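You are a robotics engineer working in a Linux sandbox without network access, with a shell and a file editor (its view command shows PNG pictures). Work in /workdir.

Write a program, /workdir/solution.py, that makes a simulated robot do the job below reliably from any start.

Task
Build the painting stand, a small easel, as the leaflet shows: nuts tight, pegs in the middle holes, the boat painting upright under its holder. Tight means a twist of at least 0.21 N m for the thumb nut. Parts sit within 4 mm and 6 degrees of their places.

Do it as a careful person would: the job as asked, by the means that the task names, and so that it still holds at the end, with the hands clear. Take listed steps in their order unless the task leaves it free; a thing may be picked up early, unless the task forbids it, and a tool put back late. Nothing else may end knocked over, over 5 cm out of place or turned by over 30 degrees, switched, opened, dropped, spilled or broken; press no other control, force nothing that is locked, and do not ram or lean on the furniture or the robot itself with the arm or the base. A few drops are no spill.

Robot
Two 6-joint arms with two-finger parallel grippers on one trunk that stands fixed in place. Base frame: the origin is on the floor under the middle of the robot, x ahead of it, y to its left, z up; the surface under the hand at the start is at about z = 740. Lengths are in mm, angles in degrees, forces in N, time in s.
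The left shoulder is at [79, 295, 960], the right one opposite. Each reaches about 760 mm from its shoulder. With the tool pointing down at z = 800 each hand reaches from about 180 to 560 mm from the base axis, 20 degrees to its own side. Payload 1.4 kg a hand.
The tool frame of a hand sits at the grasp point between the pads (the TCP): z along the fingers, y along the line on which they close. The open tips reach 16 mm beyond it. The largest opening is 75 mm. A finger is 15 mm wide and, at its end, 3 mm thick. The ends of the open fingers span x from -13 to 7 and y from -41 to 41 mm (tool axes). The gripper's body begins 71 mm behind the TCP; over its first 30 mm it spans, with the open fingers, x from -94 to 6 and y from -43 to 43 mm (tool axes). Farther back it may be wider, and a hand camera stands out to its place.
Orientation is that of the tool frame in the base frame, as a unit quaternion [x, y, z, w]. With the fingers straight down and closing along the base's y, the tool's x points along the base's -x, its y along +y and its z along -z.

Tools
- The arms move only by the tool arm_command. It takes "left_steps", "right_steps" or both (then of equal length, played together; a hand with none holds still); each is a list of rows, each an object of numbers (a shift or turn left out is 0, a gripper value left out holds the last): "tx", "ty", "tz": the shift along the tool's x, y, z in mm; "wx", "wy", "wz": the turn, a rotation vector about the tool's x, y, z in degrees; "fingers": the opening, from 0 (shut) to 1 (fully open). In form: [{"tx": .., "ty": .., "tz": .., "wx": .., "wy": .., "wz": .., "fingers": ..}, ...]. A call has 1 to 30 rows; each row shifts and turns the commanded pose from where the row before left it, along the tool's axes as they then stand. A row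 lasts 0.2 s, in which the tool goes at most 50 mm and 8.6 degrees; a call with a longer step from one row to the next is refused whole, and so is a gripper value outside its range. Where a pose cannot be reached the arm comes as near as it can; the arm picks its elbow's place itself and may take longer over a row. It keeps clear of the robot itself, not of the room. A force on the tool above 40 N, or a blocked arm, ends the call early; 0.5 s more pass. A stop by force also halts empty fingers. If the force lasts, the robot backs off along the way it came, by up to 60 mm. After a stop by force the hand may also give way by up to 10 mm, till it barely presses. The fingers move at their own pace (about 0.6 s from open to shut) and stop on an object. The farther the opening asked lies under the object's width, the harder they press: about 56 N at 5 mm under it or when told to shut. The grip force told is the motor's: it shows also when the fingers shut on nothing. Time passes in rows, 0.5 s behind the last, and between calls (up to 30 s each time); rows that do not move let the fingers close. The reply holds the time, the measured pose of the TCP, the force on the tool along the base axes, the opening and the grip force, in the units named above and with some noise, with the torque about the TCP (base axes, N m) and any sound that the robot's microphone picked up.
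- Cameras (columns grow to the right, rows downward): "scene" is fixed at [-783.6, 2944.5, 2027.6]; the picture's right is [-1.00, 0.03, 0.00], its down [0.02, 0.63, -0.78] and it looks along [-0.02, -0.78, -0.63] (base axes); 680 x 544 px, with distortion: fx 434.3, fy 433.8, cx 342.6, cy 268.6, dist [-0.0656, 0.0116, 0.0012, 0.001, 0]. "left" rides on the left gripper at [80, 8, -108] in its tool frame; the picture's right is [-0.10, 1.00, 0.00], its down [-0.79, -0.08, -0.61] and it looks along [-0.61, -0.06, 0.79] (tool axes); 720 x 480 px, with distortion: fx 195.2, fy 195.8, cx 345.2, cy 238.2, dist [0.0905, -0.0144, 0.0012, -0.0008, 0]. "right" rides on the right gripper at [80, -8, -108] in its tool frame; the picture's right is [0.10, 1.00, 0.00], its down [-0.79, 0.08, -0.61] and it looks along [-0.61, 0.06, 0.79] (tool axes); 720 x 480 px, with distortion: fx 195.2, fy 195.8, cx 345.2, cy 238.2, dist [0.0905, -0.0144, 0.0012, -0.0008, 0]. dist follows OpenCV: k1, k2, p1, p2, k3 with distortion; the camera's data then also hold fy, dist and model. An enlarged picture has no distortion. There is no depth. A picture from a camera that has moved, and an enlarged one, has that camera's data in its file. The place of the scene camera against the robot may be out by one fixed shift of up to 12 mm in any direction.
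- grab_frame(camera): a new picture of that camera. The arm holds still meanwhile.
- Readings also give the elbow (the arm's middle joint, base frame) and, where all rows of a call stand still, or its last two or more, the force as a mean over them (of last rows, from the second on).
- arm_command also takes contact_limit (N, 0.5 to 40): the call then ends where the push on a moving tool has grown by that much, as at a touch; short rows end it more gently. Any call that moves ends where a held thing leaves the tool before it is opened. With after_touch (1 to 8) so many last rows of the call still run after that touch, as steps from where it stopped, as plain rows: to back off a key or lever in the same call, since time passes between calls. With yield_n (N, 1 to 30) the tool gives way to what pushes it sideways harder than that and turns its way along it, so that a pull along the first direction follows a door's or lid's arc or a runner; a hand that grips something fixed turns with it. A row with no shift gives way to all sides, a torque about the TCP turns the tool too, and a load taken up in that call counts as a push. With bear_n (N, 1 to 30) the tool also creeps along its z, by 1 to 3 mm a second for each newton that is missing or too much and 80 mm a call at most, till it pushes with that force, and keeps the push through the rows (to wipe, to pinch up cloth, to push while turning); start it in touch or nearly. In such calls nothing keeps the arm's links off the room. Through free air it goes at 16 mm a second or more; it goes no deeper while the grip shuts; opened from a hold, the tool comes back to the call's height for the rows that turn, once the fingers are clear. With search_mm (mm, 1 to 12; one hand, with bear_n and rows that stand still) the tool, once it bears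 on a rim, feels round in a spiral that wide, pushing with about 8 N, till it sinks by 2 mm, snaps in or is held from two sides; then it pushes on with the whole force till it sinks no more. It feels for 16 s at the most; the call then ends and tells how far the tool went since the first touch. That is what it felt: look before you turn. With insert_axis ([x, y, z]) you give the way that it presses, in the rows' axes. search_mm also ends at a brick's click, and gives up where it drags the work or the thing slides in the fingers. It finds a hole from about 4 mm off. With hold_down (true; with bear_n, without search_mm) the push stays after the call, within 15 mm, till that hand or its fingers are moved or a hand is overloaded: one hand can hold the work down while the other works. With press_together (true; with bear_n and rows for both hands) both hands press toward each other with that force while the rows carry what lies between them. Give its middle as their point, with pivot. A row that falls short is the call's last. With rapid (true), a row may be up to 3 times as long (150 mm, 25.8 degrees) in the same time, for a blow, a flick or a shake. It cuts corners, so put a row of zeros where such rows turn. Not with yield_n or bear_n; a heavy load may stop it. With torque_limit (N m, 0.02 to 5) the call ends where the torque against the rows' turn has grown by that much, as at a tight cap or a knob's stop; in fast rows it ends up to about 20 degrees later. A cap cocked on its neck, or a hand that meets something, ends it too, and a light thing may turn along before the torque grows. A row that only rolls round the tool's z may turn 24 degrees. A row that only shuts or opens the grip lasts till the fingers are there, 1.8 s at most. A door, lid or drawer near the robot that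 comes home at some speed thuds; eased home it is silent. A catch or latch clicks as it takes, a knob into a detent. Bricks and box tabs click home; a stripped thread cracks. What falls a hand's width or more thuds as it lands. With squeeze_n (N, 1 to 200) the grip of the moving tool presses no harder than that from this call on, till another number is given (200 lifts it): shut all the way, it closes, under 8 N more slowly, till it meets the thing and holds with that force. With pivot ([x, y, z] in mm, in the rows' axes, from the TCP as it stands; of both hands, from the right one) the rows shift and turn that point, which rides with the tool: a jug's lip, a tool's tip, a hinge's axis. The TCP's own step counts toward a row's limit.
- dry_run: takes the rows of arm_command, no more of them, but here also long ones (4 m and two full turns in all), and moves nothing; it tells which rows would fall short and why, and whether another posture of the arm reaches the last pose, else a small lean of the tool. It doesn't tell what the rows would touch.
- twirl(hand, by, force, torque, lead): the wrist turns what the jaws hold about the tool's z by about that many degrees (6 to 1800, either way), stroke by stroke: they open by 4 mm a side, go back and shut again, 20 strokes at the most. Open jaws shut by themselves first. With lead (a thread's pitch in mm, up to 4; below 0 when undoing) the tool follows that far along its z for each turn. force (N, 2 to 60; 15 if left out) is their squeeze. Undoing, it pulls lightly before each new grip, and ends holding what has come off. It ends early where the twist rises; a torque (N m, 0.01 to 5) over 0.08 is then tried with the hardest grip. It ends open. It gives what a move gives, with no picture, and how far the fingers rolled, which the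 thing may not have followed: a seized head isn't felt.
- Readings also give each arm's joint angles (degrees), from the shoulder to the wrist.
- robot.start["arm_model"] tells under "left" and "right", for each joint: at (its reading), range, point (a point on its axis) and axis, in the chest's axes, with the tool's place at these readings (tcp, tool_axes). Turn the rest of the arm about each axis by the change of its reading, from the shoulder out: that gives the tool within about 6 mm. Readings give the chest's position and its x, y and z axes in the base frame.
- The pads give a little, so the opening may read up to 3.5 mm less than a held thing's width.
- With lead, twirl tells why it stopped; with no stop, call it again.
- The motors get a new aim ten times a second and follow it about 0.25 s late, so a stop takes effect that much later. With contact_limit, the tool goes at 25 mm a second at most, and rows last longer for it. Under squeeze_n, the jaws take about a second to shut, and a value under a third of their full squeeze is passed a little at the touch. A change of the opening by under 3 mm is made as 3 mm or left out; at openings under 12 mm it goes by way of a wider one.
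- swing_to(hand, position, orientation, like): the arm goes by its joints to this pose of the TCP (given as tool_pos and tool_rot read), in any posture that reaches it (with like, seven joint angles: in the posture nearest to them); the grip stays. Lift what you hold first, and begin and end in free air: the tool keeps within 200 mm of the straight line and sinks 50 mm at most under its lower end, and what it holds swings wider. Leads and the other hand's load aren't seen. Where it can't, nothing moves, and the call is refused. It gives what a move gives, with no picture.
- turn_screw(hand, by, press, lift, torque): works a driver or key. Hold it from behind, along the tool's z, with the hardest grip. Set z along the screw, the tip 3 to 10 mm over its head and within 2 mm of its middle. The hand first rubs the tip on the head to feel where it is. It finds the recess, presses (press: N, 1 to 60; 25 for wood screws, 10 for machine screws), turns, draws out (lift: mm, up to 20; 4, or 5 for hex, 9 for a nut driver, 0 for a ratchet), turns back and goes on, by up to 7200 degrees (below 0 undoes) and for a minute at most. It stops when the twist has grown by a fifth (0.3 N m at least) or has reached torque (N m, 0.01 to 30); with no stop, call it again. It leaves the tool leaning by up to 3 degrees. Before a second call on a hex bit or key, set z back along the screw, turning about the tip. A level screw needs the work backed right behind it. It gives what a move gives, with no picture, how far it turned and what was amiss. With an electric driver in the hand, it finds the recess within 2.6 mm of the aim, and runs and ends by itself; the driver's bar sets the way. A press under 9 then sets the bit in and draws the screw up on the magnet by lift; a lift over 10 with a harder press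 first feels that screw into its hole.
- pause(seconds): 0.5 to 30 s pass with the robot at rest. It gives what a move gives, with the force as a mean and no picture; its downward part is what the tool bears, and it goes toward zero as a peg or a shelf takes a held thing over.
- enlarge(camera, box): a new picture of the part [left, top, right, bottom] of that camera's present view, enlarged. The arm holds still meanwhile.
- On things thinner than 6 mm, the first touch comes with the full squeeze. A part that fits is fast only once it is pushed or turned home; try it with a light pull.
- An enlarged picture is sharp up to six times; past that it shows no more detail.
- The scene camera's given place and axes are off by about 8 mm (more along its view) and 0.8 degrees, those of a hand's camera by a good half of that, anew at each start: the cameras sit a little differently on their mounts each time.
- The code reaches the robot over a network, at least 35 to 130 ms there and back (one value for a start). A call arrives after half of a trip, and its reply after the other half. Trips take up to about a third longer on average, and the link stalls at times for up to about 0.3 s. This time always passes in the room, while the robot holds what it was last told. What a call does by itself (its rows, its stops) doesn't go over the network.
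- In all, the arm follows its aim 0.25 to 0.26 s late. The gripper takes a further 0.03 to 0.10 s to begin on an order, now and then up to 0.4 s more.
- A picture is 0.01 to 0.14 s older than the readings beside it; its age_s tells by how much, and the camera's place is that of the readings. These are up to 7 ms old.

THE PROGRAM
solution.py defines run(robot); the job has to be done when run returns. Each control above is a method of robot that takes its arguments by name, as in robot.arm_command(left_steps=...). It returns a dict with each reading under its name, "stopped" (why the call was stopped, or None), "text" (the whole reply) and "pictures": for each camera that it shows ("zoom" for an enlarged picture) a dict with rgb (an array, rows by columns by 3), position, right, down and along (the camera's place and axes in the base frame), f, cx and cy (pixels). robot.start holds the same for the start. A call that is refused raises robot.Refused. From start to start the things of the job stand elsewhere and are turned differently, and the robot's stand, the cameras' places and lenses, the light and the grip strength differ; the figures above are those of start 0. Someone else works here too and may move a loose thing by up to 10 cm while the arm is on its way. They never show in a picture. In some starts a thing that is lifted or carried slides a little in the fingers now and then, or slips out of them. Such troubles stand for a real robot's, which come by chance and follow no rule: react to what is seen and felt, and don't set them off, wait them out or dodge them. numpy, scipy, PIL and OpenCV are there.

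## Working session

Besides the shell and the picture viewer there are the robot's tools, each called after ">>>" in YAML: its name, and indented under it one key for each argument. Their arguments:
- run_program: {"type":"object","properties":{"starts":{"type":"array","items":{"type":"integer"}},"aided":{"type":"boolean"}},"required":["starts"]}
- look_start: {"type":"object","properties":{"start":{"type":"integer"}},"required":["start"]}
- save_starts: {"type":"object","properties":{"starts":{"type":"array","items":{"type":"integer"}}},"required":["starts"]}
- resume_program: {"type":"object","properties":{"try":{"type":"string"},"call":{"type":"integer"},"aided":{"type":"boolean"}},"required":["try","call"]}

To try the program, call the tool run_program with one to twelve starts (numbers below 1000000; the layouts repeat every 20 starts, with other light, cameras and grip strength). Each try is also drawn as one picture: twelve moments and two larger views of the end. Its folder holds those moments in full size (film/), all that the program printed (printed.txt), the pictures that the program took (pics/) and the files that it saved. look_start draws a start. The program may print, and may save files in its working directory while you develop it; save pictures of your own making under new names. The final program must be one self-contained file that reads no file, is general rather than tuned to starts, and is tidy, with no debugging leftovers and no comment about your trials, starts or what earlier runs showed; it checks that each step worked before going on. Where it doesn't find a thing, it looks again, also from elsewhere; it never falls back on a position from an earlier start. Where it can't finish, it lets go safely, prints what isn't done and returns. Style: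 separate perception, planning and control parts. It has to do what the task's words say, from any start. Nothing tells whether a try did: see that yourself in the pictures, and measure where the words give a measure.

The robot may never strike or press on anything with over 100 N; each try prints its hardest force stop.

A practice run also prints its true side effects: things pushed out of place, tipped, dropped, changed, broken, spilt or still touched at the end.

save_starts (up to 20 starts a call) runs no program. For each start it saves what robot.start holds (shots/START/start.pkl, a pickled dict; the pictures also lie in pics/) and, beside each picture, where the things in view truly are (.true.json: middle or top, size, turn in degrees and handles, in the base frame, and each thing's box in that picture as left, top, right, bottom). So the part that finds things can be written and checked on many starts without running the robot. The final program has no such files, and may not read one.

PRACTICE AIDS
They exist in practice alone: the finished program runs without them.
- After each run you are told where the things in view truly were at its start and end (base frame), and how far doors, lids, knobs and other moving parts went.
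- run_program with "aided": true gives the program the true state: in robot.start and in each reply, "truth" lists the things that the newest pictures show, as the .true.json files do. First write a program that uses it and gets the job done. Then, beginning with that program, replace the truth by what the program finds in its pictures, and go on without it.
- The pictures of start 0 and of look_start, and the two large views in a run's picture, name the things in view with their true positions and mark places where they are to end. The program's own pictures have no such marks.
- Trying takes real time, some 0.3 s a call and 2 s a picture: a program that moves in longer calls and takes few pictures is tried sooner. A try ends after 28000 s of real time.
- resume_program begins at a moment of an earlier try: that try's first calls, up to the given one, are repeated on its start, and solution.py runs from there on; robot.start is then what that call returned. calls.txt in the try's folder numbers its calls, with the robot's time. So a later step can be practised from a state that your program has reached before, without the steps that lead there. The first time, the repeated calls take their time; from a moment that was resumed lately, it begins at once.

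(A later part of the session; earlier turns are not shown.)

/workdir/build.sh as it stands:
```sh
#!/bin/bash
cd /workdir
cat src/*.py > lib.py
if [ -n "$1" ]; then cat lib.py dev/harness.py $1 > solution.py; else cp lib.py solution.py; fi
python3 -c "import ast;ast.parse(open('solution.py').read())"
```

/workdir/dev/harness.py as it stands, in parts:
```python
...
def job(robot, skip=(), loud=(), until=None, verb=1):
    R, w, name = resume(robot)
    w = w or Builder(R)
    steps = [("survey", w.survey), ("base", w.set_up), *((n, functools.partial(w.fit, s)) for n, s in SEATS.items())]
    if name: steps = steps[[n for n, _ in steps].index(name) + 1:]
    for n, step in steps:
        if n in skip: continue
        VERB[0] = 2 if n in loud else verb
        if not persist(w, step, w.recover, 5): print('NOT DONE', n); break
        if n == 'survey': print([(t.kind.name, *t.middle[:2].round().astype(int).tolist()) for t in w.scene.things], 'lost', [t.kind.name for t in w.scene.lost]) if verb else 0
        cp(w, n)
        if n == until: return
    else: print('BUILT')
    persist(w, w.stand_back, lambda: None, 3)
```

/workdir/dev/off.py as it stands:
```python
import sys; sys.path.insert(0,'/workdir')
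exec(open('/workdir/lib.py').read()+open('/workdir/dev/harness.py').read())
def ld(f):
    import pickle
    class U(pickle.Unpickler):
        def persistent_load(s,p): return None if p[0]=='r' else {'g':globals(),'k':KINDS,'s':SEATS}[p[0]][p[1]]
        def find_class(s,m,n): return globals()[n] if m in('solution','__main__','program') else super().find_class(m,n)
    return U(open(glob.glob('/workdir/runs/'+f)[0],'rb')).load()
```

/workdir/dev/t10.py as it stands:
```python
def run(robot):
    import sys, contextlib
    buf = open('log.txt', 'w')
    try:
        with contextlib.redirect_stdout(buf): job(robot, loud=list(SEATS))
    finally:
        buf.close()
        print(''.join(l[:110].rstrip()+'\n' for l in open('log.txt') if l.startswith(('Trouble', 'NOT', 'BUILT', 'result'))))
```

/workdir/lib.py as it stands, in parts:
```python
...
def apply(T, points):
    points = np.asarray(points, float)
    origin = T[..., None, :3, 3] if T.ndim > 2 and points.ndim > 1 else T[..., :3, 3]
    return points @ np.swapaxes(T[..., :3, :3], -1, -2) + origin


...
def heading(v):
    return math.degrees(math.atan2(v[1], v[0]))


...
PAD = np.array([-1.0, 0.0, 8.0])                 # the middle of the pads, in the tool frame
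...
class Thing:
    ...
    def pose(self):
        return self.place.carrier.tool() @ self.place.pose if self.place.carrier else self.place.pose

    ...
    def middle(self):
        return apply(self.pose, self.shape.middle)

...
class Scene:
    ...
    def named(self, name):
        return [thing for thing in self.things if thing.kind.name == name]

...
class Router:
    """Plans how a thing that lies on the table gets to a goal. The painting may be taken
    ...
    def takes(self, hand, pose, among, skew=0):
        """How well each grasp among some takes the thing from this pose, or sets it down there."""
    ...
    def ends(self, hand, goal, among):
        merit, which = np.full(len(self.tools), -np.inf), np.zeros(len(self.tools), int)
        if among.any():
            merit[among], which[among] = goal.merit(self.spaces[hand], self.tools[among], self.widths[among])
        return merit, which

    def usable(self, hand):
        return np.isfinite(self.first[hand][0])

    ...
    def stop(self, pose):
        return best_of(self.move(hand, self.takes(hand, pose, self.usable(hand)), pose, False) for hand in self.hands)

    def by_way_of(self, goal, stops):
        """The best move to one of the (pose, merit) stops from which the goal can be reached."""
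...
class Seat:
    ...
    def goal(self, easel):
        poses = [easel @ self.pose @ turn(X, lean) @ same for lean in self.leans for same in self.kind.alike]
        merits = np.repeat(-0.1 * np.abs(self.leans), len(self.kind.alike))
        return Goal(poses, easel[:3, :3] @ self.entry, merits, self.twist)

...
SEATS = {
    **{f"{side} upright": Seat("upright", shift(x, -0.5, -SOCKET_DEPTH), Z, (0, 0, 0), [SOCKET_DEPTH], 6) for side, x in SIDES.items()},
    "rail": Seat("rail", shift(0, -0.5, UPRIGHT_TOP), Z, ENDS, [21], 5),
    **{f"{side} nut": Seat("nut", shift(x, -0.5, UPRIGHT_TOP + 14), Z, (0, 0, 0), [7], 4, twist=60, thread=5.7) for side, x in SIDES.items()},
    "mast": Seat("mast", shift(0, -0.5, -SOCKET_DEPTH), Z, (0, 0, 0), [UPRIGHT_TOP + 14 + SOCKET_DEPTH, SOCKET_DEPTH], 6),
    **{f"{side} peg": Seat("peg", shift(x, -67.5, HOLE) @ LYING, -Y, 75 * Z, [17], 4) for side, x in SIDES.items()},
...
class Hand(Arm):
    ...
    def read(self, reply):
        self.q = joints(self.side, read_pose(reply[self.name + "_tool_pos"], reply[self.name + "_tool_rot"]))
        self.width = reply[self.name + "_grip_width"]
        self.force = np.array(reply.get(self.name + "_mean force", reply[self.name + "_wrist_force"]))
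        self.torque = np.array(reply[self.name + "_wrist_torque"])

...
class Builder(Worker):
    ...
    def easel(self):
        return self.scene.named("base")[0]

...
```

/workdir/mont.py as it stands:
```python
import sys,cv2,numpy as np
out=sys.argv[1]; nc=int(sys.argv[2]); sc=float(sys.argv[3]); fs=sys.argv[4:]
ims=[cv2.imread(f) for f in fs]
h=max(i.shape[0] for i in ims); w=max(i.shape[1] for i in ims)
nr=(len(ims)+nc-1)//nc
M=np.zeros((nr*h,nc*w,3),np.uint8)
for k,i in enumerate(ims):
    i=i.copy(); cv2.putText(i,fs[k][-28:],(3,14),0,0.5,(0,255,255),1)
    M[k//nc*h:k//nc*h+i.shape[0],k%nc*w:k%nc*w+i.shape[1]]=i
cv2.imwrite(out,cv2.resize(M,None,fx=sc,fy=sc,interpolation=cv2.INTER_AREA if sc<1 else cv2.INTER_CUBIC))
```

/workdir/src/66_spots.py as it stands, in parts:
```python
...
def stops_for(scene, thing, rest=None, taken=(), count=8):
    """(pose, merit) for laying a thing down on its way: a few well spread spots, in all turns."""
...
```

View /workdir/v/a.png

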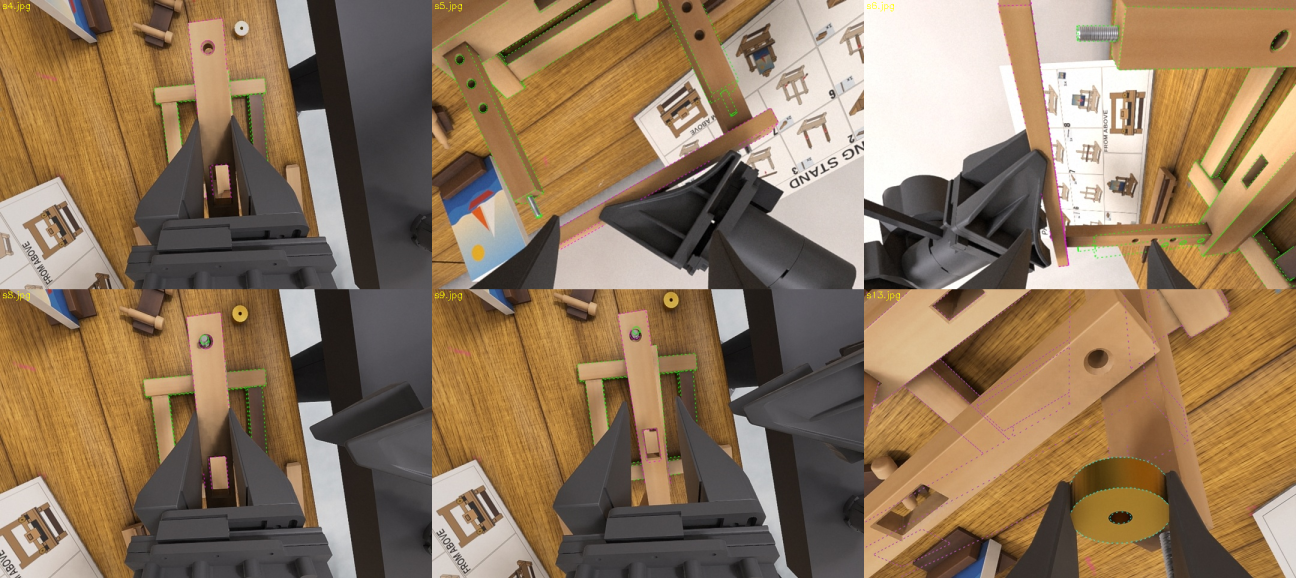

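```bash
cd /workdir/runs && ls 034_start3/pics | head -8; ls 034_start3/film 033_start3/film; ls 033_start3/pics | tr '\n' ' '; sed -n '100,116p' 034_start3/calls.txt | tr '\n' ';'; echo; sed -n '100,116p' 033_start3/calls.txt | tr '\n' ';'
```

```text
1007_zoom.json
1007_zoom.png
1008_zoom.json
1008_zoom.png
1011_zoom.json
1011_zoom.png
1013_zoom.json
1013_zoom.png
033_start3/film:
00_0s.png
01_17s.png
02_30s.png
03_60s.png
04_82s.png
05_98s.png
06_112s.png
07_138s.png
08_164s.png
09_195s.png
10_222s.png
11_249s.png

034_start3/film:
00_105s.png
01_156s.png
02_222s.png
03_356s.png
04_498s.png
05_686s.png
06_954s.png
07_1302s.png
08_1690s.png
09_2081s.png
10_2438s.png
11_2843s.png
087_zoom.json 087_zoom.png 096_zoom.json 096_zoom.png 099_zoom.json 099_zoom.png 100_zoom.json 100_zoom.png 102_zoom.json 102_zoom.png 106_zoom.json 106_zoom.png 110_zoom.json 110_zoom.png 133_zoom.json 133_zoom.png 134_zoom.json 134_zoom.png 137_zoom.json 137_zoom.png 143_zoom.json 143_zoom.png 151_zoom.json 151_zoom.png 155_zoom.json 155_zoom.png 156_zoom.json 156_zoom.png 158_zoom.json 158_zoom.png 161_zoom.json 161_zoom.png 183_zoom.json 183_zoom.png 184_zoom.json 184_zoom.png 188_zoom.json 188_zoom.png 100 163.9 s arm_command;101 165.1 s arm_command;102 166.3 s arm_command;103 167.4 s arm_command;104 168.6 s arm_command;105 169.8 s arm_command;106 171.0 s arm_command;107 172.2 s arm_command;108 173.6 s arm_command;109 173.6 s enlarge;110 173.8 s enlarge;111 175.2 s arm_command;112 177.2 s arm_command;113 177.3 s enlarge;114 178.6 s pause;115 184.4 s arm_command;116 190.5 s arm_command;
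100 163.8 s arm_command;101 165.0 s arm_command;102 166.2 s arm_command;103 167.3 s arm_command;104 168.5 s arm_command;105 169.7 s arm_command;106 170.9 s arm_command;107 172.1 s arm_command;108 173.4 s arm_command;109 173.5 s enlarge;110 173.7 s enlarge;111 175.1 s arm_command;112 177.1 s arm_command;113 177.2 s enlarge;114 178.5 s pause;115 184.3 s arm_command;116 190.4 s arm_command;
```

```bash
cd /workdir && echo 'def run(robot): robot.pause(seconds=0.5)' > solution.py
```

```text
(no output)
```

>>> resume_program:
  try: "033_start3"
  call: 159

```text
start 3: the program ran to its end; ended at 250 s after 1 calls; force stops 0; side effects: none; picture: runs/035_start3/film.png
truly, at the start (base frame, mm): easel base middle [413.0, 52.0, 775.0], turned -91.0 degrees; easel upright middle [325.0, 309.0, 749.0], turned -5.0 degrees; ledge peg middle [446.0, -153.0, 758.0], turned -121.0 degrees; easel upright middle [392.0, 344.0, 749.0], turned -5.0 degrees; ledge peg middle [414.0, -205.0, 758.0], turned -121.0 degrees; easel mast middle [242.0, 322.0, 746.0], turned -5.0 degrees; cross rail middle [464.0, 332.0, 747.0], turned -100.0 degrees; canvas ledge middle [556.0, 336.0, 755.0], turned -88.0 degrees; canvas holder middle [328.0, -379.0, 751.0], turned -25.0 degrees; boat painting middle [564.0, -225.0, 836.0], turned -88.0 degrees; thumb nut middle [277.0, -128.0, 747.0], turned 91.0 degrees; thumb nut middle [486.0, -305.0, 747.0], turned 173.0 degrees; peg rest middle [426.0, -176.0, 749.0], turned -121.0 degrees; slotted rest middle [564.0, -225.0, 755.0], turned -88.0 degrees
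truly, at the end (base frame, mm): easel base middle [376.0, 77.0, 775.0], turned -97.0 degrees; easel upright middle [363.0, -22.0, 871.0], turned 83.0 degrees; ledge peg middle [446.0, -153.0, 758.0], turned -121.0 degrees; easel upright middle [405.0, 176.0, 903.0], turned 83.0 degrees; ledge peg middle [414.0, -205.0, 758.0], turned -121.0 degrees; easel mast middle [242.0, 322.0, 746.0], turned -5.0 degrees; cross rail middle [464.0, 332.0, 747.0], turned -100.0 degrees; canvas ledge middle [556.0, 336.0, 755.0], turned -88.0 degrees; canvas holder middle [328.0, -379.0, 751.0], turned -25.0 degrees; boat painting middle [564.0, -225.0, 836.0], turned -88.0 degrees; thumb nut middle [486.0, -305.0, 747.0], turned 173.0 degrees; peg rest middle [426.0, -176.0, 749.0], turned -121.0 degrees; slotted rest middle [564.0, -225.0, 755.0], turned -88.0 degrees
```

```bash
cd /workdir && sed -i 's/w.recover, 5)/w.recover, 4 + 3 * (n in ("mast", "base")))/' dev/harness.py && ./build.sh dev/t10.py
```

```text
(no output)
```

>>> run_program:
  starts: [3,4]

```text
start 3: the program ran to its end; ended at 478 s after 269 calls; force stops 0; side effects: none; picture: runs/036_start3/film.png
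truly, at the start (base frame, mm): easel base middle [413.0, 52.0, 775.0], turned -91.0 degrees; easel upright middle [325.0, 309.0, 749.0], turned -5.0 degrees; ledge peg middle [446.0, -153.0, 758.0], turned -121.0 degrees; easel upright middle [392.0, 344.0, 749.0], turned -5.0 degrees; ledge peg middle [414.0, -205.0, 758.0], turned -121.0 degrees; easel mast middle [242.0, 322.0, 746.0], turned -5.0 degrees; cross rail middle [464.0, 332.0, 747.0], turned -100.0 degrees; canvas ledge middle [556.0, 336.0, 755.0], turned -88.0 degrees; canvas holder middle [328.0, -379.0, 751.0], turned -25.0 degrees; boat painting middle [564.0, -225.0, 836.0], turned -88.0 degrees; thumb nut middle [277.0, -128.0, 747.0], turned 91.0 degrees; thumb nut middle [486.0, -305.0, 747.0], turned 173.0 degrees; peg rest middle [426.0, -176.0, 749.0], turned -121.0 degrees; slotted rest middle [564.0, -225.0, 755.0], turned -88.0 degrees
truly, at the end (base frame, mm): easel base middle [377.0, 73.0, 775.0], turned -97.0 degrees; easel upright middle [411.0, 322.0, 749.0], turned -1.0 degrees; ledge peg middle [446.0, -153.0, 758.0], turned -121.0 degrees; easel upright middle [389.0, 172.0, 871.0], turned 83.0 degrees; ledge peg middle [414.0, -205.0, 758.0], turned -121.0 degrees; easel mast middle [242.0, 322.0, 746.0], turned -5.0 degrees; cross rail middle [464.0, 332.0, 747.0], turned -100.0 degrees; canvas ledge middle [556.0, 336.0, 755.0], turned -88.0 degrees; canvas holder middle [328.0, -379.0, 751.0], turned -25.0 degrees; boat painting middle [564.0, -225.0, 836.0], turned -88.0 degrees; thumb nut middle [277.0, -128.0, 747.0], turned 91.0 degrees; thumb nut middle [486.0, -305.0, 747.0], turned 173.0 degrees; peg rest middle [426.0, -176.0, 749.0], turned -121.0 degrees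; slotted rest middle [564.0, -225.0, 755.0], turned -88.0 degrees
Trouble: the upright is not where it was
result upright [ 0.3 -0.9  1.1] [-0.7  0.   0. ]
Trouble: the upright is not where it was
Trouble: the upright is not where it was
Trouble: the upright is not where it was
Trouble: the upright is not where it was
NOT DONE right upright

start 4: the program ran to its end; ended at 1512 s after 833 calls; force stops 0; side effects: none; picture: runs/036_start4/film.png
truly, at the start (base frame, mm): easel base middle [406.0, 44.0, 775.0], turned 98.0 degrees; easel upright middle [278.0, 350.0, 749.0], turned 1.0 degrees; ledge peg middle [298.0, -162.0, 758.0], turned -87.0 degrees; easel upright middle [323.0, 343.0, 749.0], turned 2.0 degrees; ledge peg middle [301.0, -223.0, 758.0], turned -87.0 degrees; easel mast middle [204.0, 387.0, 746.0], turned 3.0 degrees; cross rail middle [375.0, 340.0, 747.0], turned -92.0 degrees; canvas ledge middle [460.0, 343.0, 755.0], turned -93.0 degrees; canvas holder middle [256.0, -371.0, 751.0], turned 89.0 degrees; boat painting middle [498.0, -240.0, 836.0], turned -101.0 degrees; thumb nut middle [218.0, 152.0, 747.0], turned -11.0 degrees; thumb nut middle [401.0, -287.0, 747.0], turned -65.0 degrees; peg rest middle [295.0, -192.0, 749.0], turned -87.0 degrees; slotted rest middle [498.0, -240.0, 755.0], turned -101.0 degrees; leaflet middle [690.0, 331.0, 873.0], turned -81.0 degrees
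truly, at the end (base frame, mm): easel base middle [365.0, 49.0, 775.0], turned -97.0 degrees; easel upright middle [353.0, -50.0, 871.0], turned 83.0 degrees; ledge peg middle [343.0, 152.0, 844.0], turned -92.0 degrees; easel upright middle [377.0, 148.0, 871.0], turned 83.0 degrees; ledge peg middle [319.0, -46.0, 844.0], turned -102.0 degrees; easel mast middle [372.0, 48.0, 920.0], turned -97.0 degrees; cross rail middle [378.0, 47.0, 962.0], turned -97.0 degrees; canvas ledge middle [329.0, 52.0, 857.0], turned -97.0 degrees; canvas holder middle [256.0, -371.0, 751.0], turned 89.0 degrees; boat painting middle [504.0, -239.0, 836.0], turned -103.0 degrees; thumb nut middle [392.0, 146.0, 976.0], turned 67.0 degrees; thumb nut middle [367.0, -52.0, 976.0], turned 7.0 degrees; peg rest middle [295.0, -194.0, 749.0], turned -86.0 degrees; slotted rest middle [504.0, -239.0, 755.0], turned -103.0 degrees
result upright [0.4 1.  0.9] [-0.1 -0.   0.1]
result upright [ 3.2 -2.3 -0.2] [-0. -0. -0.]
result rail [-0.9 -0.1  1.3] [-0.2  0.6 -0.4]
result nut [ 0.2 -1.5  1.4] [-0.5  0.3  0. ]
result nut [-1.9  1.2 -0.5] [-0.9 -0.1  0.3]
result mast [-0.1  0.7  0.2] [-0.1  0.   0.1]
result peg [-1.3  0.8  0.6] [ 1.7  0.4 -0.2]
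result peg [-1.2  1.1  1.8] [ 2.5 -0.3 -0.1]
result ledge [-0.3 -1.  -2.4] [ 3.5 -0.6 -0.1]
Trouble: the painting is not where it was
Trouble: the painting is not where it was
Trouble: the painting is not where it was
Trouble: the painting is not where it was
NOT DONE painting
```

```bash
cd /workdir/runs; grep -v "^    \[" 036_start3/log.txt | tail -42 | cut -c1-150; echo ------; grep -v "^    \[" 036_start4/log.txt | sed -n '/take ledge/,$p' | cut -c1-150 | head -42; grep twists 036_start4/log.txt
```

```text
  colours 0.70
  s42 l upright 0.50/228 [49.6 -0.2  3.3 -0.  -1.1  0.2] x31 
[200] drag upright[383. 315. 749.]
  s43 l upright 0.71/297 [ 0.9 -0.3  0.5 -0.4 -1.1  0. ] x1 
  colours 0.73
  s44 l upright 0.46/298 [ 5.1 -1.  -1.5 -0.  -4.   0.3] x3 
  colours 0.08
Trouble: the upright is not where it was
  s45 l base 0.67/572 [ 0.3 -0.9 -0.2 -0.4  0.1 -0.1] x2 
[213] search upright[364. 359. 749.]
  s46 l upright 0.82/180 [-2.9 -0.2 -4.3  0.4 -2.4 -0.1] x2 
  s47 l upright 0.73/142 [-0.3 -0.7  0.5 -0.  -0.1  0.1] x1 
[217] drag upright[363. 345. 749.]
  s48 l upright 0.67/285 [-1.3  0.  -1.1 -0.1  0.2  0.1] x1 
  colours 0.71
  s49 l upright 0.62/276 [ -1.6   0.3 -16.3  -0.    0.1   0.3] x4 
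  colours 0.67
[225] drag upright[385. 319. 749.]
  s50 l upright 0.68/298 [-0.8  0.5 -1.4 -0.  -0.   0.4] x1 
  colours 0.72
  s51 l upright 0.48/231 [46.1  1.4 -2.7  0.7  1.1 -0.2] x27 
[233] drag upright[379. 321. 750.]
  s52 l upright 0.70/288 [ 2.8 -1.   2.7 -0.1 -1.1  0.1] x3 
  colours 0.69
  s53 l upright 0.37/289 [ 20.2  -0.6 -17.7   0.1   0.2   0.3] x9 
  colours 0.09
Trouble: the upright is not where it was
  s54 l base 0.67/572 [ 0.  -0.6 -0.  -0.3  0.1 -0. ] x2 
[246] search upright[377. 378. 749.]
  s55 l upright 0.82/117 [-1.  -0.1 -1.5  0.2 -2.2  0.1] x1 
  s56 l upright 0.67/155 [ 0.1 -0.8  0.   0.  -0.1  0.2] x1 
[250] drag upright[376. 343. 749.]
  s57 l upright 0.68/293 [-1.7  0.4  0.4  0.   0.2  0.2] x1 
  s58 l upright 0.66/300 [ -1.9  -0.8 -18.5   0.1   2.2   0.5] x7 
  colours 0.53
[258] drag upright[398. 318. 749.]
  s59 l upright 0.62/302 [-0.7 -0.1 -2.9 -0.2 -0.   0.3] x2 
  colours 0.52
  s60 l upright 0.39/253 [ 46.4  -0.5 -18.7   0.1  -0.4   0.1] x31 
  colours 0.10
Trouble: the upright is not where it was
NOT DONE right upright
------
[693] take ledge left m=6.6 last=True at [443. 340. 777.] z=[  0.  -0. -10.] w=5.0 skew=0
  s94 l ledge 0.59/266 [-1.3 -1.8 -0.4 -0.2  0.   0.2] x1 
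  s95 l ledge* 0.53/159 [-0.1  0.3 -0.9 -0.5  0.7 -0.1] x1 
  width 4.4
  s96 l ledge* 0.39/136 [-0.  -0.  -0.6 -0.3  0.2 -0. ] x0 
  s97 l base 0.60/530 [-2.   1.3  1.6 -0.4 -0.2  0.1] ledge* 0.39/134 [-0.   0.  -0.  -0.3  0.1  0. ] x3 
  s98 r base 0.42/674 [ 2.7 -2.   0.7  0.3 -0.6 -0.6] ledge* 0.65/272 [ 0.9  1.6  2.8  0.7 -0.3 -0.3] x9 
  s99 r base 0.34/742 [-0.5 -0.   1.6  0.1  0.1  0.3] ledge* 0.43/234 [-3.3 -1.3  1.1 -1.2 -0.1  0.1] x22 
  s100 l ledge* 0.36/160 [-0.  -0.7  0.4 -0.   0.2  0.1] x1 
  s101 l base 0.63/564 [ 0.3  0.9  0.9 -0.   0.3 -0.2] ledge* 0.37/161 [ 0.  -0.1  0.2 -0.  -0.1 -0. ] x1 
  pushed 2.8
  s102 l base 0.65/550 [-1.8  1.3  0.8  0.1 -0.   0.2] ledge* 0.44/149 [ 0.   0.   0.4 -0.   0.   0. ] x2 
  s103 r base 0.38/687 [ 2.  -2.6 -1.9  0.4 -0.1 -0.2] ledge* 0.62/298 [ 1.9  0.4 -0.9  0.4 -0.2 -0.3] x5 
  s104 r base 0.43/530 [ 1.4  1.6  0.2 -0.   0.2  0.1] ledge* 0.36/315 [-0.1  0.3 -0.9 -0.4  0.1  0.1] x20 
  s105 l ledge* 0.40/155 [-0.1 -0.2  0.2 -0.1  0.1  0.1] x0 
  s106 l base 0.60/568 [ 0.   0.9  0.5 -0.3  0.  -0.4] ledge* 0.39/160 [ 0. -0.  0. -0. -0. -0.] x1 
  pushed 2.9
  s107 l base 0.64/524 [-1.4  0.   0.  -0.   0.1  0.1] ledge* 0.48/148 [-0.   0.1 -0.1  0.   0.   0. ] x1 
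  s108 r base 0.40/694 [ 1.  -1.9 -0.5  0.1 -0.3 -0.1] ledge* 0.63/310 [ 0.1 -0.  -0.2  0.2 -0.1 -0.1] x2 
  s109 r base 0.44/529 [1.4 1.4 0.7 0.3 0.3 0.3] ledge* 0.41/310 [-1.   0.8 -0.  -0.1  0.3  0.2] x21 
  s110 l ledge* 0.39/157 [-0.  -0.4  0.3 -0.1 -0.1  0.1] x0 
  s111 l base 0.62/569 [ 0.5  0.3  0.1  0.1  0.  -0.3] ledge* 0.37/162 [ 0.  -0.1  0.1 -0.  -0.  -0. ] x0 
  pushed 2.4
  s112 l base 0.55/673 [-0.1 -0.8 -0.   0.   0.  -0.1] ledge 0.45/418 [-0.7 -2.6 -2.9  3.9 -0.7 -0.2] x6 
result ledge [-0.3 -1.  -2.4] [ 3.5 -0.6 -0.1]
CP ledge call=783 t=1381
[783] take painting right m=12.9 last=True at [ 484. -296.  894.] z=[ 1.  6. -8.] w=16.0 skew=0
  s113 r painting 0.59/173 [-0.2  3.4  1.9 -0.   0.9 -0.8] x5 
  colours 0.13
Trouble: the painting is not where it was
  s114 l base 0.48/866 [-0.6  1.  -0.4  0.2  0.   0.2] x3 
[793] search painting[ 497. -244.  836.]
  s115 r painting 0.82/121 [ 7.8 -3.6 -0.5  0.   0.1  0.6] x7 
  s116 r painting 0.21/120 [ 2.9  0.2  0.7 -0.2 -0.5  0. ] painting 0.36/120 [ 1.7  5.7  1.9  4.1 -0.9  0.1] x-1 NO
[798] take painting right m=12.9 last=True at [ 487. -296.  894.] z=[ 1.  6. -8.] w=16.0 skew=0
  s117 r painting 0.60/195 [-1.8 -0.5 -0.5  0.   0.1 -1. ] x1 
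  colours 0.12
Trouble: the painting is not where it was
  s118 l base 0.48/868 [-0.3  0.6 -0.5  0.   0.   0.1] x1 
[807] search painting[ 497. -241.  836.]
  s119 r painting 0.84/117 [ 6.2 -6.5 -0.2  0.   0.1 -0.6] x7 
  s120 r painting 0.15/120 [ 2.3  2.1  1.   0.2 -0.6 -0.1] painting 0.34/98 [12.6  6.8  3.1  4.9 -0.6 -2.1] x-1 NO
   twists 0.1 [0.0, 0.08, 0.1, 0.15, 0.23, 0.27, 0.26, 0.3, 0.38]
   twists 0.12 [0.0, 0.0, 0.03, 0.02, 0.07, 0.05, 0.09, 0.13, 0.16, 0.2, 0.25, 0.24, 0.23, 0.26, 0.33]
```

```bash
cd /workdir/runs && grep -v "^    \[" 036_start3/log.txt | head -62 | grep -v "^  s[0-9]* . base" | cut -c1-200; cd 036_start4; python3 ../../mont.py ../../v/a.png 3 0.6 s99.jpg s104.jpg s112.jpg s113.jpg s115.jpg s116.jpg
```

```text
[('base', 400, 53), ('leaflet', 735, 301), ('painting', 550, -223), ('painting rest', 553, -223), ('mast', 230, 324), ('upright', 379, 346), ('upright', 312, 310), ('rail', 452, 333), ('ledge', 543, 3
CP survey call=30 t=47
[30] take upright left m=11.6 last=False at [312. 305. 762.] z=[  0.  -0. -10.] w=24.0 skew=0
  s1 l upright 0.66/188 [-4.3  1.4  0.1  0.1  0.1  0.2] x1 
  colours 0.52
  s2 l upright* 0.58/142 [ 0.1 -0.2  0.2  0.5 -0.2 -1. ] x0 
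  width 23.0
  s3 l upright* 0.59/143 [ 0.2 -0.2  0.   0.1  0.  -1. ] x0 
  s4 l upright 0.67/186 [ 1.4 -0.1 -0.2  0.4 -0.4 -0.2] x1 
  colours 0.43
Trouble: the upright is not where it was
[52] search upright[321. 340. 749.]
  s6 l upright 0.77/135 [2.2 0.1 2.2 0.2 0.6 0.3] x1 
  s7 l upright 0.82/124 [-1.1  0.4 -2.4  0.3  0.1 -0.1] x3 
[56] take base left m=13.1 last=True at [390.  54. 792.] z=[ -1.   0. -10.] w=40.4 skew=0
  colours 0.46
  width 39.8
  colours 0.47
CP base call=75 t=118
[75] take upright left m=10.1 last=True at [378. 338. 761.] z=[ 0.  3. -9.] w=24.0 skew=0
  s12 l upright 0.69/174 [-0.   1.3 -1.2 -0.2 -0.2  0. ] x1 
  s13 l upright* 0.68/111 [ 0.   1.1 -0.3 -0.7 -0.1 -0.1] x0 
  width 23.0
  s14 l upright* 0.45/111 [ 0.   1.2 -0.  -0.7 -0.  -0. ] x0 
  s19 l upright* 0.42/80 [ 0.4 -0.5  0.3  0.3 -0.   0. ] x0 
  pushed 0.6
result upright [ 0.3 -0.9  1.1] [-0.7  0.   0. ]
CP left upright call=118 t=187
[118] drag upright[320. 341. 749.]
  s22 l upright 0.59/284 [0.2 0.6 0.  0.  0.3 0.5] x1 
  colours 0.69
  s23 l upright 0.49/278 [ -2.5  -1.1 -15.3  -0.2   0.9   0.6] x6 
  colours 0.59
[127] drag upright[360. 331. 749.]
  s24 l upright 0.72/296 [-1.4  1.5  1.1  0.1 -0.2  0.7] x3 
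  s25 l upright 0.58/267 [ 37.8  -0.6 -19.6   0.3  -0.3   0.4] x23 
[135] drag upright[351. 325. 749.]
  s26 l upright 0.70/281 [-0.9 -0.1 -0.6 -0.1  0.1  0. ] x0 
  colours 0.74
  s27 l upright 0.68/259 [ -4.7   0.3 -13.8  -0.    1.8   0.1] x3 
  colours 0.65
[143] drag upright[389. 314. 749.]
  s28 l upright 0.73/301 [-0.4  0.3 -1.3  0.1 -0.3  0.3] x1 
  colours 0.72
  s29 l upright 0.43/238 [42.8  0.9  0.9 -0.2 -1.5  0.1] x25 
[151] drag upright[379. 316. 750.]
  s30 l upright 0.57/286 [ 1.5 -0.   1.  -0.4 -0.7  0.1] x1 
  s31 l upright 0.44/282 [14.5 -0.9 -2.4 -0.1 -0.3  0.1] x3 
  colours 0.06
Trouble: the upright is not where it was
```

View /workdir/v/a.png

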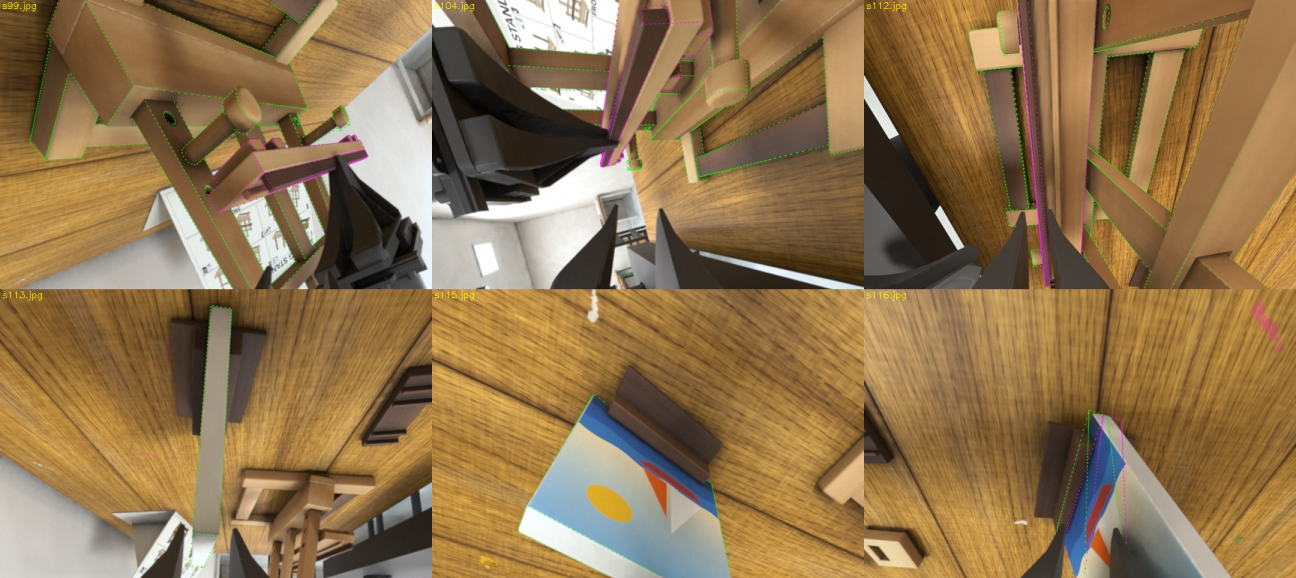

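```bash
cd /workdir && cat src/66_spots.py src/60_plan.py; ls runs/036_start3/cp*; cat > dev/o2.py <<'E'
exec(open('/workdir/dev/off.py').read())
w,n,name=ld('036_start3/cp_18*')
for t in w.scene.things: print(t.kind.name,t.middle.round(),t.pose[:3,2].round(2),t.pose[:3,0].round(2))
t=w.scene.named('upright')[0]; goal=SEATS['right upright'].goal(w.easel.pose)
r=Router(w.scene,w.hands,t)
for h in w.hands:
    e=r.ends(h,goal,r.every)[0]
    print(h.name,r.usable(h).sum(),np.isfinite(e).sum(),(r.usable(h)&np.isfinite(e)).sum())
st=stops_for(w.scene,t); print(len(st)); print(r.by_way_of(goal,st).merit)
E
OMP_NUM_THREADS=1 python3 dev/o2.py
```

```text
# =============================================================================
# Planning: free spots on the table
# =============================================================================

STAYING = ("leaflet", "painting", "painting rest", "peg", "peg rest")     # not to be moved out of the way
CLEAR = 12.0                                      # mm that the base needs all round


def elbow_room(scene, thing, poses, reach=120.0, taken=()):
    """How far a thing at each of these poses stays from the others, from the (shape, pose)
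    places that are taken, and inside the table's rim."""
    points = apply(poses, thing.shape.points)
    room = np.minimum(scene.inland(points) + 20, reach)
    flat = np.concatenate([points, points * (1, 1, 0) + (0, 0, TABLE + 10)], 1)
    for shape, pose in [*scene.bodies(but=(thing,)), *taken]:
        room = np.minimum(room, shape.distance(apply(inv(pose), flat), reach).min(1))
    return room


def stops_for(scene, thing, rest=None, taken=(), count=8):
    """(pose, merit) for laying a thing down on its way: a few well spread spots, in all turns."""
    x, y = (a.ravel() for a in np.meshgrid(np.arange(250, 541, 36), np.arange(-460, 461, 40)))
    rest, stops = thing.kind.rests[bool(thing.kind.raised)] if rest is None else rest, []
    for yaw in range(0, thing.kind.period(rest), 30):
        poses = shift(x, y, TABLE) @ turn(Z, yaw) @ rest
        room = elbow_room(scene, thing, poses, 70, taken)
        merit = np.where(room > 22, room / 25 - np.abs(x - 400) / 150 - np.abs(np.abs(y) - 230) / 300, -np.inf)
        for _ in range(count):
            k = merit.argmax()
            if np.isfinite(merit[k]):
                stops.append((poses[k], merit[k]))
                merit[np.hypot(x - x[k], y - y[k]) < 110] = -np.inf
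    return sorted(stops, key=lambda stop: -stop[1])


def beside(sites, thing):
    """How far a thing lies from the ground that the base covers at each of these sites."""
    points = apply(inv(sites), apply(thing.pose, thing.shape.points))[..., :2]
    return np.linalg.norm(np.maximum(np.abs(points) - BASE.size[:2] / 2, 0), axis=-1).min(-1)


def ease(hands, sites, seat, tilt):
    """The leeway of the joints at a seat, for a part that was picked with the tool tilted so far at most."""
    tools = grasps(seat.kind)[0]
    tools = shift(*seat.entry) @ seat.pose @ tools[tools[:, 2, 2] < -math.cos(math.radians(tilt))]
    return np.max([leeway(hand.solve(sites[:, None] @ tools)).max(1) for hand in hands], axis=0)


def site_merit(scene, hands, sites):
    """How well the base would stand at each site: facing the robot, its top within reach, with room around it."""
    merit = sum(np.minimum(ease(hands, sites, SEATS[name], tilt) - 12, 0) for name, tilt in (("rail", 31), ("holder", 41)))
    merit -= np.abs(wrap(np.degrees(np.arctan2(sites[:, 1, 0], sites[:, 0, 0])) + 90)) / 8
    merit -= np.abs(sites[:, 0, 3] - 355) / 25 + np.abs(sites[:, 1, 3]) / 60
    for thing in scene.things:
        room = beside(sites, thing)
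        if thing.kind.name in STAYING:
            merit -= np.where(room < CLEAR, 100, np.maximum(70 - room, 0) / 15)
        elif thing.kind.name != "base":
            merit -= np.where(room < CLEAR, 3, np.maximum(40 - room, 0) / 20)
    return merit


def building_sites(scene, hands):
    """Sites for the base and their merits, the best first."""
    x, y, yaw = (a.ravel() for a in np.meshgrid(np.arange(325, 396, 14), np.arange(-180, 181, 15), np.arange(-104, -75, 7)))
    sites = shift(x, y, TABLE) @ turn(Z, yaw)
    merit = site_merit(scene, hands, sites)
    order = np.argsort(-merit)
    return sites[order], merit[order]


# =============================================================================
# Planning: free postures, paths and viewpoints
# =============================================================================

NO_LOAD = np.zeros((0, 3))
MARGIN = 20.0


def load_points(hand):
    return apply(hand.load.place.pose, hand.load.shape.points) if hand.load else NO_LOAD


def raised(tool, mm):
    return shift(z=mm) @ tool


def backed(tool, mm):
    """The tool drawn back, half along itself and half upward."""
    way = Z - tool[..., :3, 2]
    return shift(*np.moveaxis(way * mm / np.linalg.norm(way, axis=-1, keepdims=True), -1, 0)) @ tool


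class Space:
    """The room that one hand has among some (shape, pose) bodies; the other arm counts if told."""

    def __init__(self, hand, bodies, load=NO_LOAD, other=True):
        self.hand, self.load = hand, load
        self.bodies = [(shape, inv(pose)) for shape, pose in bodies]
        self.other = balls(hand.other.frames(hand.other.q), hand.other.width) if other else None

    def room(self, q, opening):
        """The clearance in mm of each posture; the trunk and the joints' limits count as obstacles."""
        q = np.reshape(q, (-1, 6))
        room = 5 * (leeway(q) - 1)
        for part in np.array_split(np.flatnonzero(room > -30), len(q) // 300 + 1):
            if len(part):
                room[part] = np.minimum(room[part], self.gaps(q[part], np.broadcast_to(opening, len(q))[part]))
        return room

    def gaps(self, q, opening):
        centres, radii = balls(self.hand.frames(q), opening, self.load)
        wide = radii + np.where(radii > 20, 3, 0)
        gaps = centres[..., 2] - TABLE
        for shape, back in self.bodies:
            gaps = np.minimum(gaps, shape.distance(apply(back, centres), wide + MARGIN + 15))
        gaps = [gaps - wide]
        read = balls(links(self.hand.side, q), opening, self.load)[0][:, ARM_BALLS:]
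        gaps.append(4 * (TRUNK.distance(read, radii[ARM_BALLS:] + 10) - radii[ARM_BALLS:]))
        if len(self.load):
            gaps.append(apart(centres[:, -len(self.load):], 0, centres[:, :ARM_BALLS], radii[:ARM_BALLS]))
        if self.other:
            gaps.append(apart(centres, np.where(radii > 0, radii + 20, 0), *self.other))
        return np.hstack(gaps).min(1)

    def allows(self, tools, opening):
        """The least clearance along each list of true tool poses."""
        q = self.hand.solve(tools)
        room = (5 * (leeway(q) - 1)).min(0)
        for postures in q:
            alive = room > 0
            room[alive] = np.minimum(room[alive], self.room(postures[alive], np.broadcast_to(opening, len(room))[alive]))
        return room

    def path(self, start, goal, opening, rng):
        """Postures to go by, or None. The margin tapers off toward ends that have less."""
        ends = self.hand.tool(np.array([start, goal]))
        least = self.room([start, goal], opening) - 1.5

        def free(q, margin):
            away = np.linalg.norm(self.hand.tool(q)[:, None, :3] - ends[:, :3], axis=2) @ (50, 0, 50, 1)
            return self.room(q, opening) >= np.minimum(margin, (least + 0.006 * margin * away).min(1))

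        for margin in (MARGIN, MARGIN / 2):
            route = connect(start, goal, functools.partial(free, margin=margin), rng)
            if route is not None:
                return route
        return None

    def viewpoints(self, points, toward=Z, distance=230.0, blinds=(), unlike=()):
        """Postures from which the hand's camera sees these points past the (shape, pose) blinds,
        best first: from about this way and distance, and from other ways than those in unlike."""
        hand, middle = self.hand, points.mean(0)
        yaw, pitch, roll, far, dip = (a.ravel() for a in np.meshgrid(
            np.arange(-90, 91, 12), np.arange(-12, 85, 12), (-80, -40, 0, 40, 80), distance * np.array([0.85, 1.1, 1.45]), (8, 20)))
        turned = tool_pose((0, 0, 0), yaw, pitch, roll)
        rays = (turned @ turn(Y, -dip))[:, :3, 2]
        eyes = middle - rays * far[:, None]
        q = hand.solve(shift(*(eyes - apply(turned, hand.mount()[:3, 3])).T) @ turned)
        merit = -rays @ unit(toward) - np.abs(np.log(far / distance)) - np.abs(q - hand.q) @ REACHES / 6000 - np.abs(roll) / 800
        for way in unlike:
            merit -= 5 * np.clip(-rays @ way - 0.72, 0, 1)
        order = np.flatnonzero(leeway(q) > 5)
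        order = order[np.argsort(-merit[order])][:900]
        order = order[self.room(q[order], hand.width) > MARGIN][:120]
        for k in order:
            sights = points - eyes[k]
            free = (1 - trace(blinds, eyes[k], sights)[0]) * np.linalg.norm(sights, axis=1) < 4
            if self.other:
                lines = eyes[k] + sights[:, None] * np.linspace(0.2, 0.9, 8)[:, None]
                free &= apart(lines, 0, self.other[0][:BODY_BALLS], self.other[1][:BODY_BALLS]).min(1) > -5
            merit[k] += 2.5 * free.mean()
        return q[order[np.argsort(-merit[order])]]


def passable(a, b, free):
    count = int(np.abs(b - a) @ REACHES / 12) + 3
    way = np.linspace(a, b, count)[1:-1]
    return free(way[count // 16::count // 8 + 1]).all() and free(way).all()


def connect(start, goal, free, rng, rounds=120):
    """Grow branches of free postures from both ends till two of them meet; then cut the corners."""
    trees, fresh = ([[start]], [[goal]]), [[start]]
    for k in range(rounds):
        here, there = trees[k % 2], trees[1 - k % 2]
        tips = np.array([branch[-1] for branch in there])
        lengths = np.abs(np.array([branch[-1] for branch in fresh or here])[:, None] - tips) @ REACHES
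        for i in np.argsort(lengths.min(1))[:3]:
            route = (fresh or here)[i] + there[lengths[i].argmin()][::-1]
            if passable((fresh or here)[i][-1], tips[lengths[i].argmin()], free):
                return shortened(route[::-1] if k % 2 else route, free)
        aims = start + rng.uniform(-0.1, 1.1, (24, 1)) * (goal - start)
        aims += (rng.normal(size=(24, 6)) * (22, 22, 22, 25, 20, 25) - (0, 14, 0, 0, 0, 0)) * rng.uniform(0.3, 2, (24, 1))
        stems = np.linalg.norm((aims[:, None] - tips) * REACHES, axis=2).argmin(1)
        ways = aims - tips[stems]
        ways *= 12 / (np.abs(ways) @ REACHES)[:, None]
        shoots = tips[stems, None] + ways[:, None] * np.arange(1, 17)[:, None]
        grown = np.cumprod(free(shoots.reshape(-1, 6)).reshape(len(aims), -1), axis=1).sum(1)
        fresh = [there[stem] + [shoot[n * 3 // 4]] for stem, shoot, n in zip(stems, shoots, grown) if n > 1]
        there.extend(fresh)
    return None


def shortened(route, free):
    """The postures of a route after its first, without those that can be left out."""
    if len(route) == 1:
        return []
    k = next((k for k in range(len(route) - 1, 1, -1) if passable(route[0], route[k], free)), 1)
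    return [route[k], *shortened(route[k:], free)]


def apart(centres, radii, others, their_radii):
    """How far each ball stays from the nearest of the others."""
    squares = ((centres ** 2).sum(-1)[..., None] + (others ** 2).sum(-1)[..., None, :]
               - 2 * centres @ np.swapaxes(others, -1, -2))
    return (np.sqrt(np.maximum(squares, 0)) - their_radii).min(-1) - radii
runs/036_start3/cp_117.8_364.6.pkl
runs/036_start3/cp_187.1_356.0.pkl
runs/036_start3/cp_47.2_271.4.pkl
base [365.  76. 859.] [-0. -0.  1.] [-0.1 -1.  -0. ]
leaflet [735. 301. 872.] [0. 0. 1.] [ 0.2 -1.   0. ]
painting [ 550. -223.  836.] [-0.  0.  1.] [ 0. -1.  0.]
painting rest [ 553. -223.  755.] [-0.  0.  1.] [ 0. -1.  0.]
mast [230. 324. 746.] [-0.1 -1.  -0. ] [-1.   0.1 -0. ]
rail [452. 334. 747.] [-0.  0.  1.] [ 0.2  1.  -0. ]
ledge [543. 337. 754.] [ 0. -0.  1.] [ 0. -1. -0.]
peg rest [ 414. -175.  749.] [0. 0. 1.] [-0.5 -0.9  0. ]
peg [ 434. -151.  758.] [ 0.9 -0.5 -0. ] [-0.5 -0.9  0. ]
peg [ 402. -204.  758.] [ 0.9 -0.5 -0. ] [-0.5 -0.9  0. ]
holder [ 314. -377.  751.] [ 0. -0.  1.] [ 0.9 -0.4 -0. ]
nut [ 263. -125.  747.] [ 0. -0.  1.] [ 1.  0. -0.]
nut [ 472. -302.  747.] [ 0. -0.  1.] [ 1. -0. -0.]
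upright [320. 341. 749.] [ 0. -1. -0.] [1. 0. 0.]
left 67 194 0
right 0 322 0
57
-inf
```

```bash
cd /workdir && cat >> dev/o2.py <<'E'
h=w.hands[0]
def desc(k):
    T=r.tools[k]; return (apply(T,PAD).round().tolist(), T[:3,2].round(1).tolist(), T[:3,0].round(1).tolist())
us=np.flatnonzero(r.usable(h)); e=r.ends(h,goal,r.every)[0]
import collections
def key(k):
    T=r.tools[k]; return (round(float(np.degrees(np.arctan2(T[2,2],T[1,2])))), int(np.sign(T[0,1]) if abs(T[0,1])>.5 else 0), int(r.widths[k]))
print(sorted(collections.Counter(key(k) for k in us).items()))
for hh in w.hands:
    e=r.ends(hh,goal,r.every)[0]
    print(hh.name,sorted(collections.Counter(key(k) for k in np.flatnonzero(np.isfinite(e))).items()))
last={hh:r.ends(hh,goal,r.every)[0]+r.merits for hh in w.hands}
for pose,worth in st:
    on=[(r.takes(hh,pose,np.isfinite(last[hh]))+last[hh]).max() for hh in w.hands]
    if max(on)>-99: print(pose[:2,3].round(),round(heading(pose[:3,2])),np.round(on),r.stop(pose).merit)
E
OMP_NUM_THREADS=1 python3 dev/o2.py | tail -n +19
```

```text
[((-170, -1, 24), 5), ((-170, 1, 24), 4), ((-160, -1, 24), 1), ((-160, 1, 24), 2), ((150, -1, 24), 5), ((150, 1, 24), 5), ((160, -1, 24), 10), ((160, 1, 24), 5), ((170, -1, 24), 10), ((170, 1, 24), 4), ((180, -1, 24), 10), ((180, 1, 24), 6)]
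left [((-90, 0, 18), 41), ((-80, -1, 24), 4), ((-70, -1, 24), 16), ((-60, -1, 24), 20), ((-50, -1, 24), 20), ((-40, -1, 24), 20), ((-30, -1, 24), 20), ((-20, -1, 24), 16), ((-10, -1, 24), 12), ((0, -1, 24), 17), ((10, -1, 24), 8)]
right [((-90, -1, 24), 8), ((-90, 0, 18), 164), ((-80, -1, 24), 16), ((-70, -1, 24), 20), ((-60, -1, 24), 20), ((-50, -1, 24), 20), ((-40, -1, 24), 20), ((-30, -1, 24), 19), ((-20, -1, 24), 14), ((-10, -1, 24), 12), ((0, -1, 24), 5), ((0, 0, 18), 4)]
[ 521. -407.] -150 [-inf   9.] -inf
[ 339. -513.] 30 [-inf   9.] -inf
[358. 526.] -90 [ 10. -inf] -inf
[358. 354.] 90 [ 11. -inf] -inf
[ 447. -369.] -120 [-inf  10.] -inf
[ 413. -551.] 60 [-inf  10.] -inf
[411. 511.] -120 [  6. -inf] -inf
[ 231. -207.] -30 [-inf  10.] -inf
[ 377. -289.] -60 [-inf  10.] -inf
[ 629. -367.] -150 [-inf   5.] -inf
[341. 369.] 60 [ 11. -inf] -inf
[ 447. -431.] 120 [-inf   9.] -inf
[ 591. -369.] -120 [-inf  10.] -inf
[ 430. -566.] 90 [-inf  10.] -inf
[ 430. -354.] -90 [-inf  10.] -inf
[ 233. -311.] 60 [ 7. 10.] -inf
[ 339. -129.] -120 [-inf   9.] -inf
[305. 249.] 60 [ 11. -inf] -inf
[ 305. -169.] -60 [-inf  10.] -inf
[358. 234.] 90 [ 11. -inf] -inf
[ 339. -287.] -30 [-inf   9.] -inf
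[322. -74.] -90 [-inf  10.] -inf
[ 322. -286.] 90 [-inf  10.] -inf
[ 216. -300.] 0 [-inf   9.] -inf
[305. 551.] -60 [ 11. -inf] -inf
[ 252. -460.] 0 [-inf  10.] -inf
[303. 407.] 30 [ 11. -inf] -inf
[ 195. -353.] 30 [-inf  10.] -inf
[538. -86.] 90 [  9. -inf] -inf
[538. 126.] -90 [-inf   8.] -inf
[375. 369.] 120 [ 11. -inf] -inf
[ 197. -129.] -60 [-inf  10.] -inf
[ 197. -431.] 60 [-inf  10.] -inf
[ 231. -407.] -30 [-inf  10.] -inf
[ 197. -329.] -60 [-inf  10.] -inf
```

```bash
cd /workdir/runs/036_start4; grep -v "^    \[" log.txt | sed -n '/take peg/,/CP left peg/p' | cut -c1-120 | head; python3 - <<'E'
import cv2,numpy as np
a=cv2.imread('../034_start3/s6.jpg');print(a.shape)
b=cv2.imread('s80.jpg');c=cv2.imread('s79.jpg');d=cv2.imread('s78.jpg')
cv2.imwrite('/workdir/v/a.png',np.hstack([cv2.resize(x,(540,360)) for x in (d,c,b)]))
E
```

```text
[606] take peg left m=10.6 last=True at [ 262. -167.  770.] z=[  0.   0. -10.] w=20.0 skew=0
  s72 l peg 0.61/107 [ 2.   2.8  2.6 -0.2 -0.2 -0.1] x3 
  s73 l peg* 0.61/120 [-0.4  0.3  2.   0.  -1.  -0.2] x1 
  width 18.7
  s74 l peg* 0.53/118 [ 0.2  0.2  0.2  0.  -0.  -0.1] x0 
  s75 l base 0.55/204 [-0.4  0.4  0.7 -0.3  0.2 -0.4] peg* 0.56/83 [ 0.1 -0.4 -0.4 -0.  -0.  -0.1] x1 
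  s76 r base 0.41/424 [-0.3  2.4  0.1 -0.4 -0.4  0.6] peg* 0.56/63 [-1.3 -3.7 -3.1  0.3 -0.6  0.3] x16 
  s77 r base 0.28/452 [ 0.1 -0.5 -1.6  0.1  0.2 -0.8] base 0.28/452 [ 0.2 -0.6 -1.5  0.1  0.2 -0.9] peg* 0.44/10 [ 0.4 -
  s78 r base 0.48/549 [ 0.5  0.6 -2.   0.5  0.7 -0.2] peg* 0.35/74 [-0.4 -0.7  1.7 -0.1  0.1  0.1] peg* 0.35/74 [-0.4 -0
  s79 r base 0.55/627 [ 0.5  0.5  1.4 -0.1  0.3 -0.1] peg* 0.39/44 [ 2.  -0.4  0.4  0.2  0.1 -0.3] x7 
(482, 720, 3)
```

View /workdir/v/a.png

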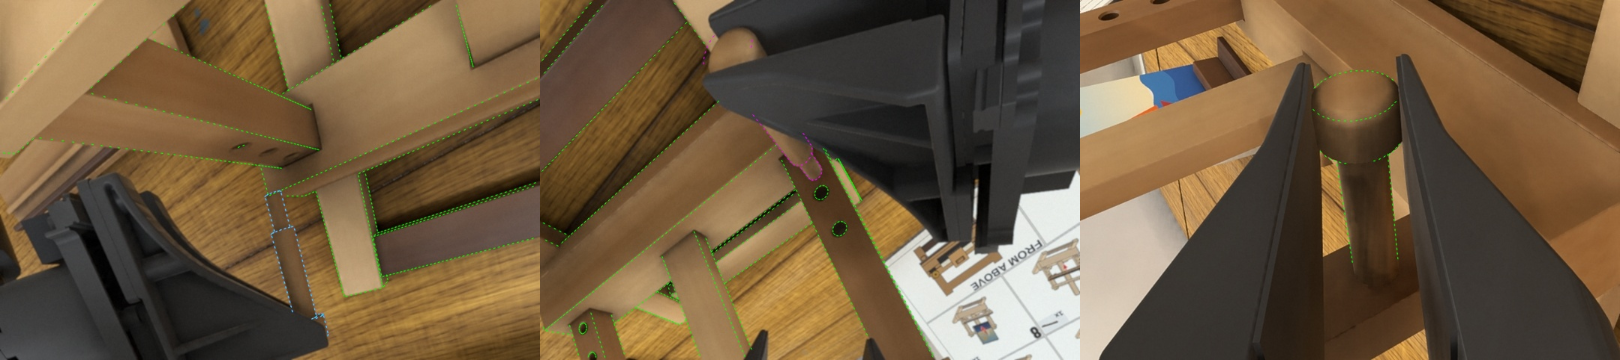

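```bash
cd /workdir/runs/036_start4; ls pics | sort -n | tail -24 | grep png | tr '\n' ' '; python3 - <<'E'
import cv2,numpy as np
a=cv2.imread('s113.jpg');h,w=a.shape[:2]
b=cv2.imread('../034_start3/s6.jpg')
cv2.imwrite('/workdir/v/a.png',np.hstack([cv2.resize(a[h//2:,w//2:],(720,480),interpolation=cv2.INTER_CUBIC),cv2.resize(b[30:110,600:720],(720,480),interpolation=cv2.INTER_CUBIC)]))
E
```

```text
851_zoom.png 855_zoom.png 857_zoom.png 861_zoom.png 866_zoom.png 869_zoom.png 871_zoom.png 875_zoom.png 880_zoom.png 883_zoom.png 886_zoom.png 890_zoom.png 
```

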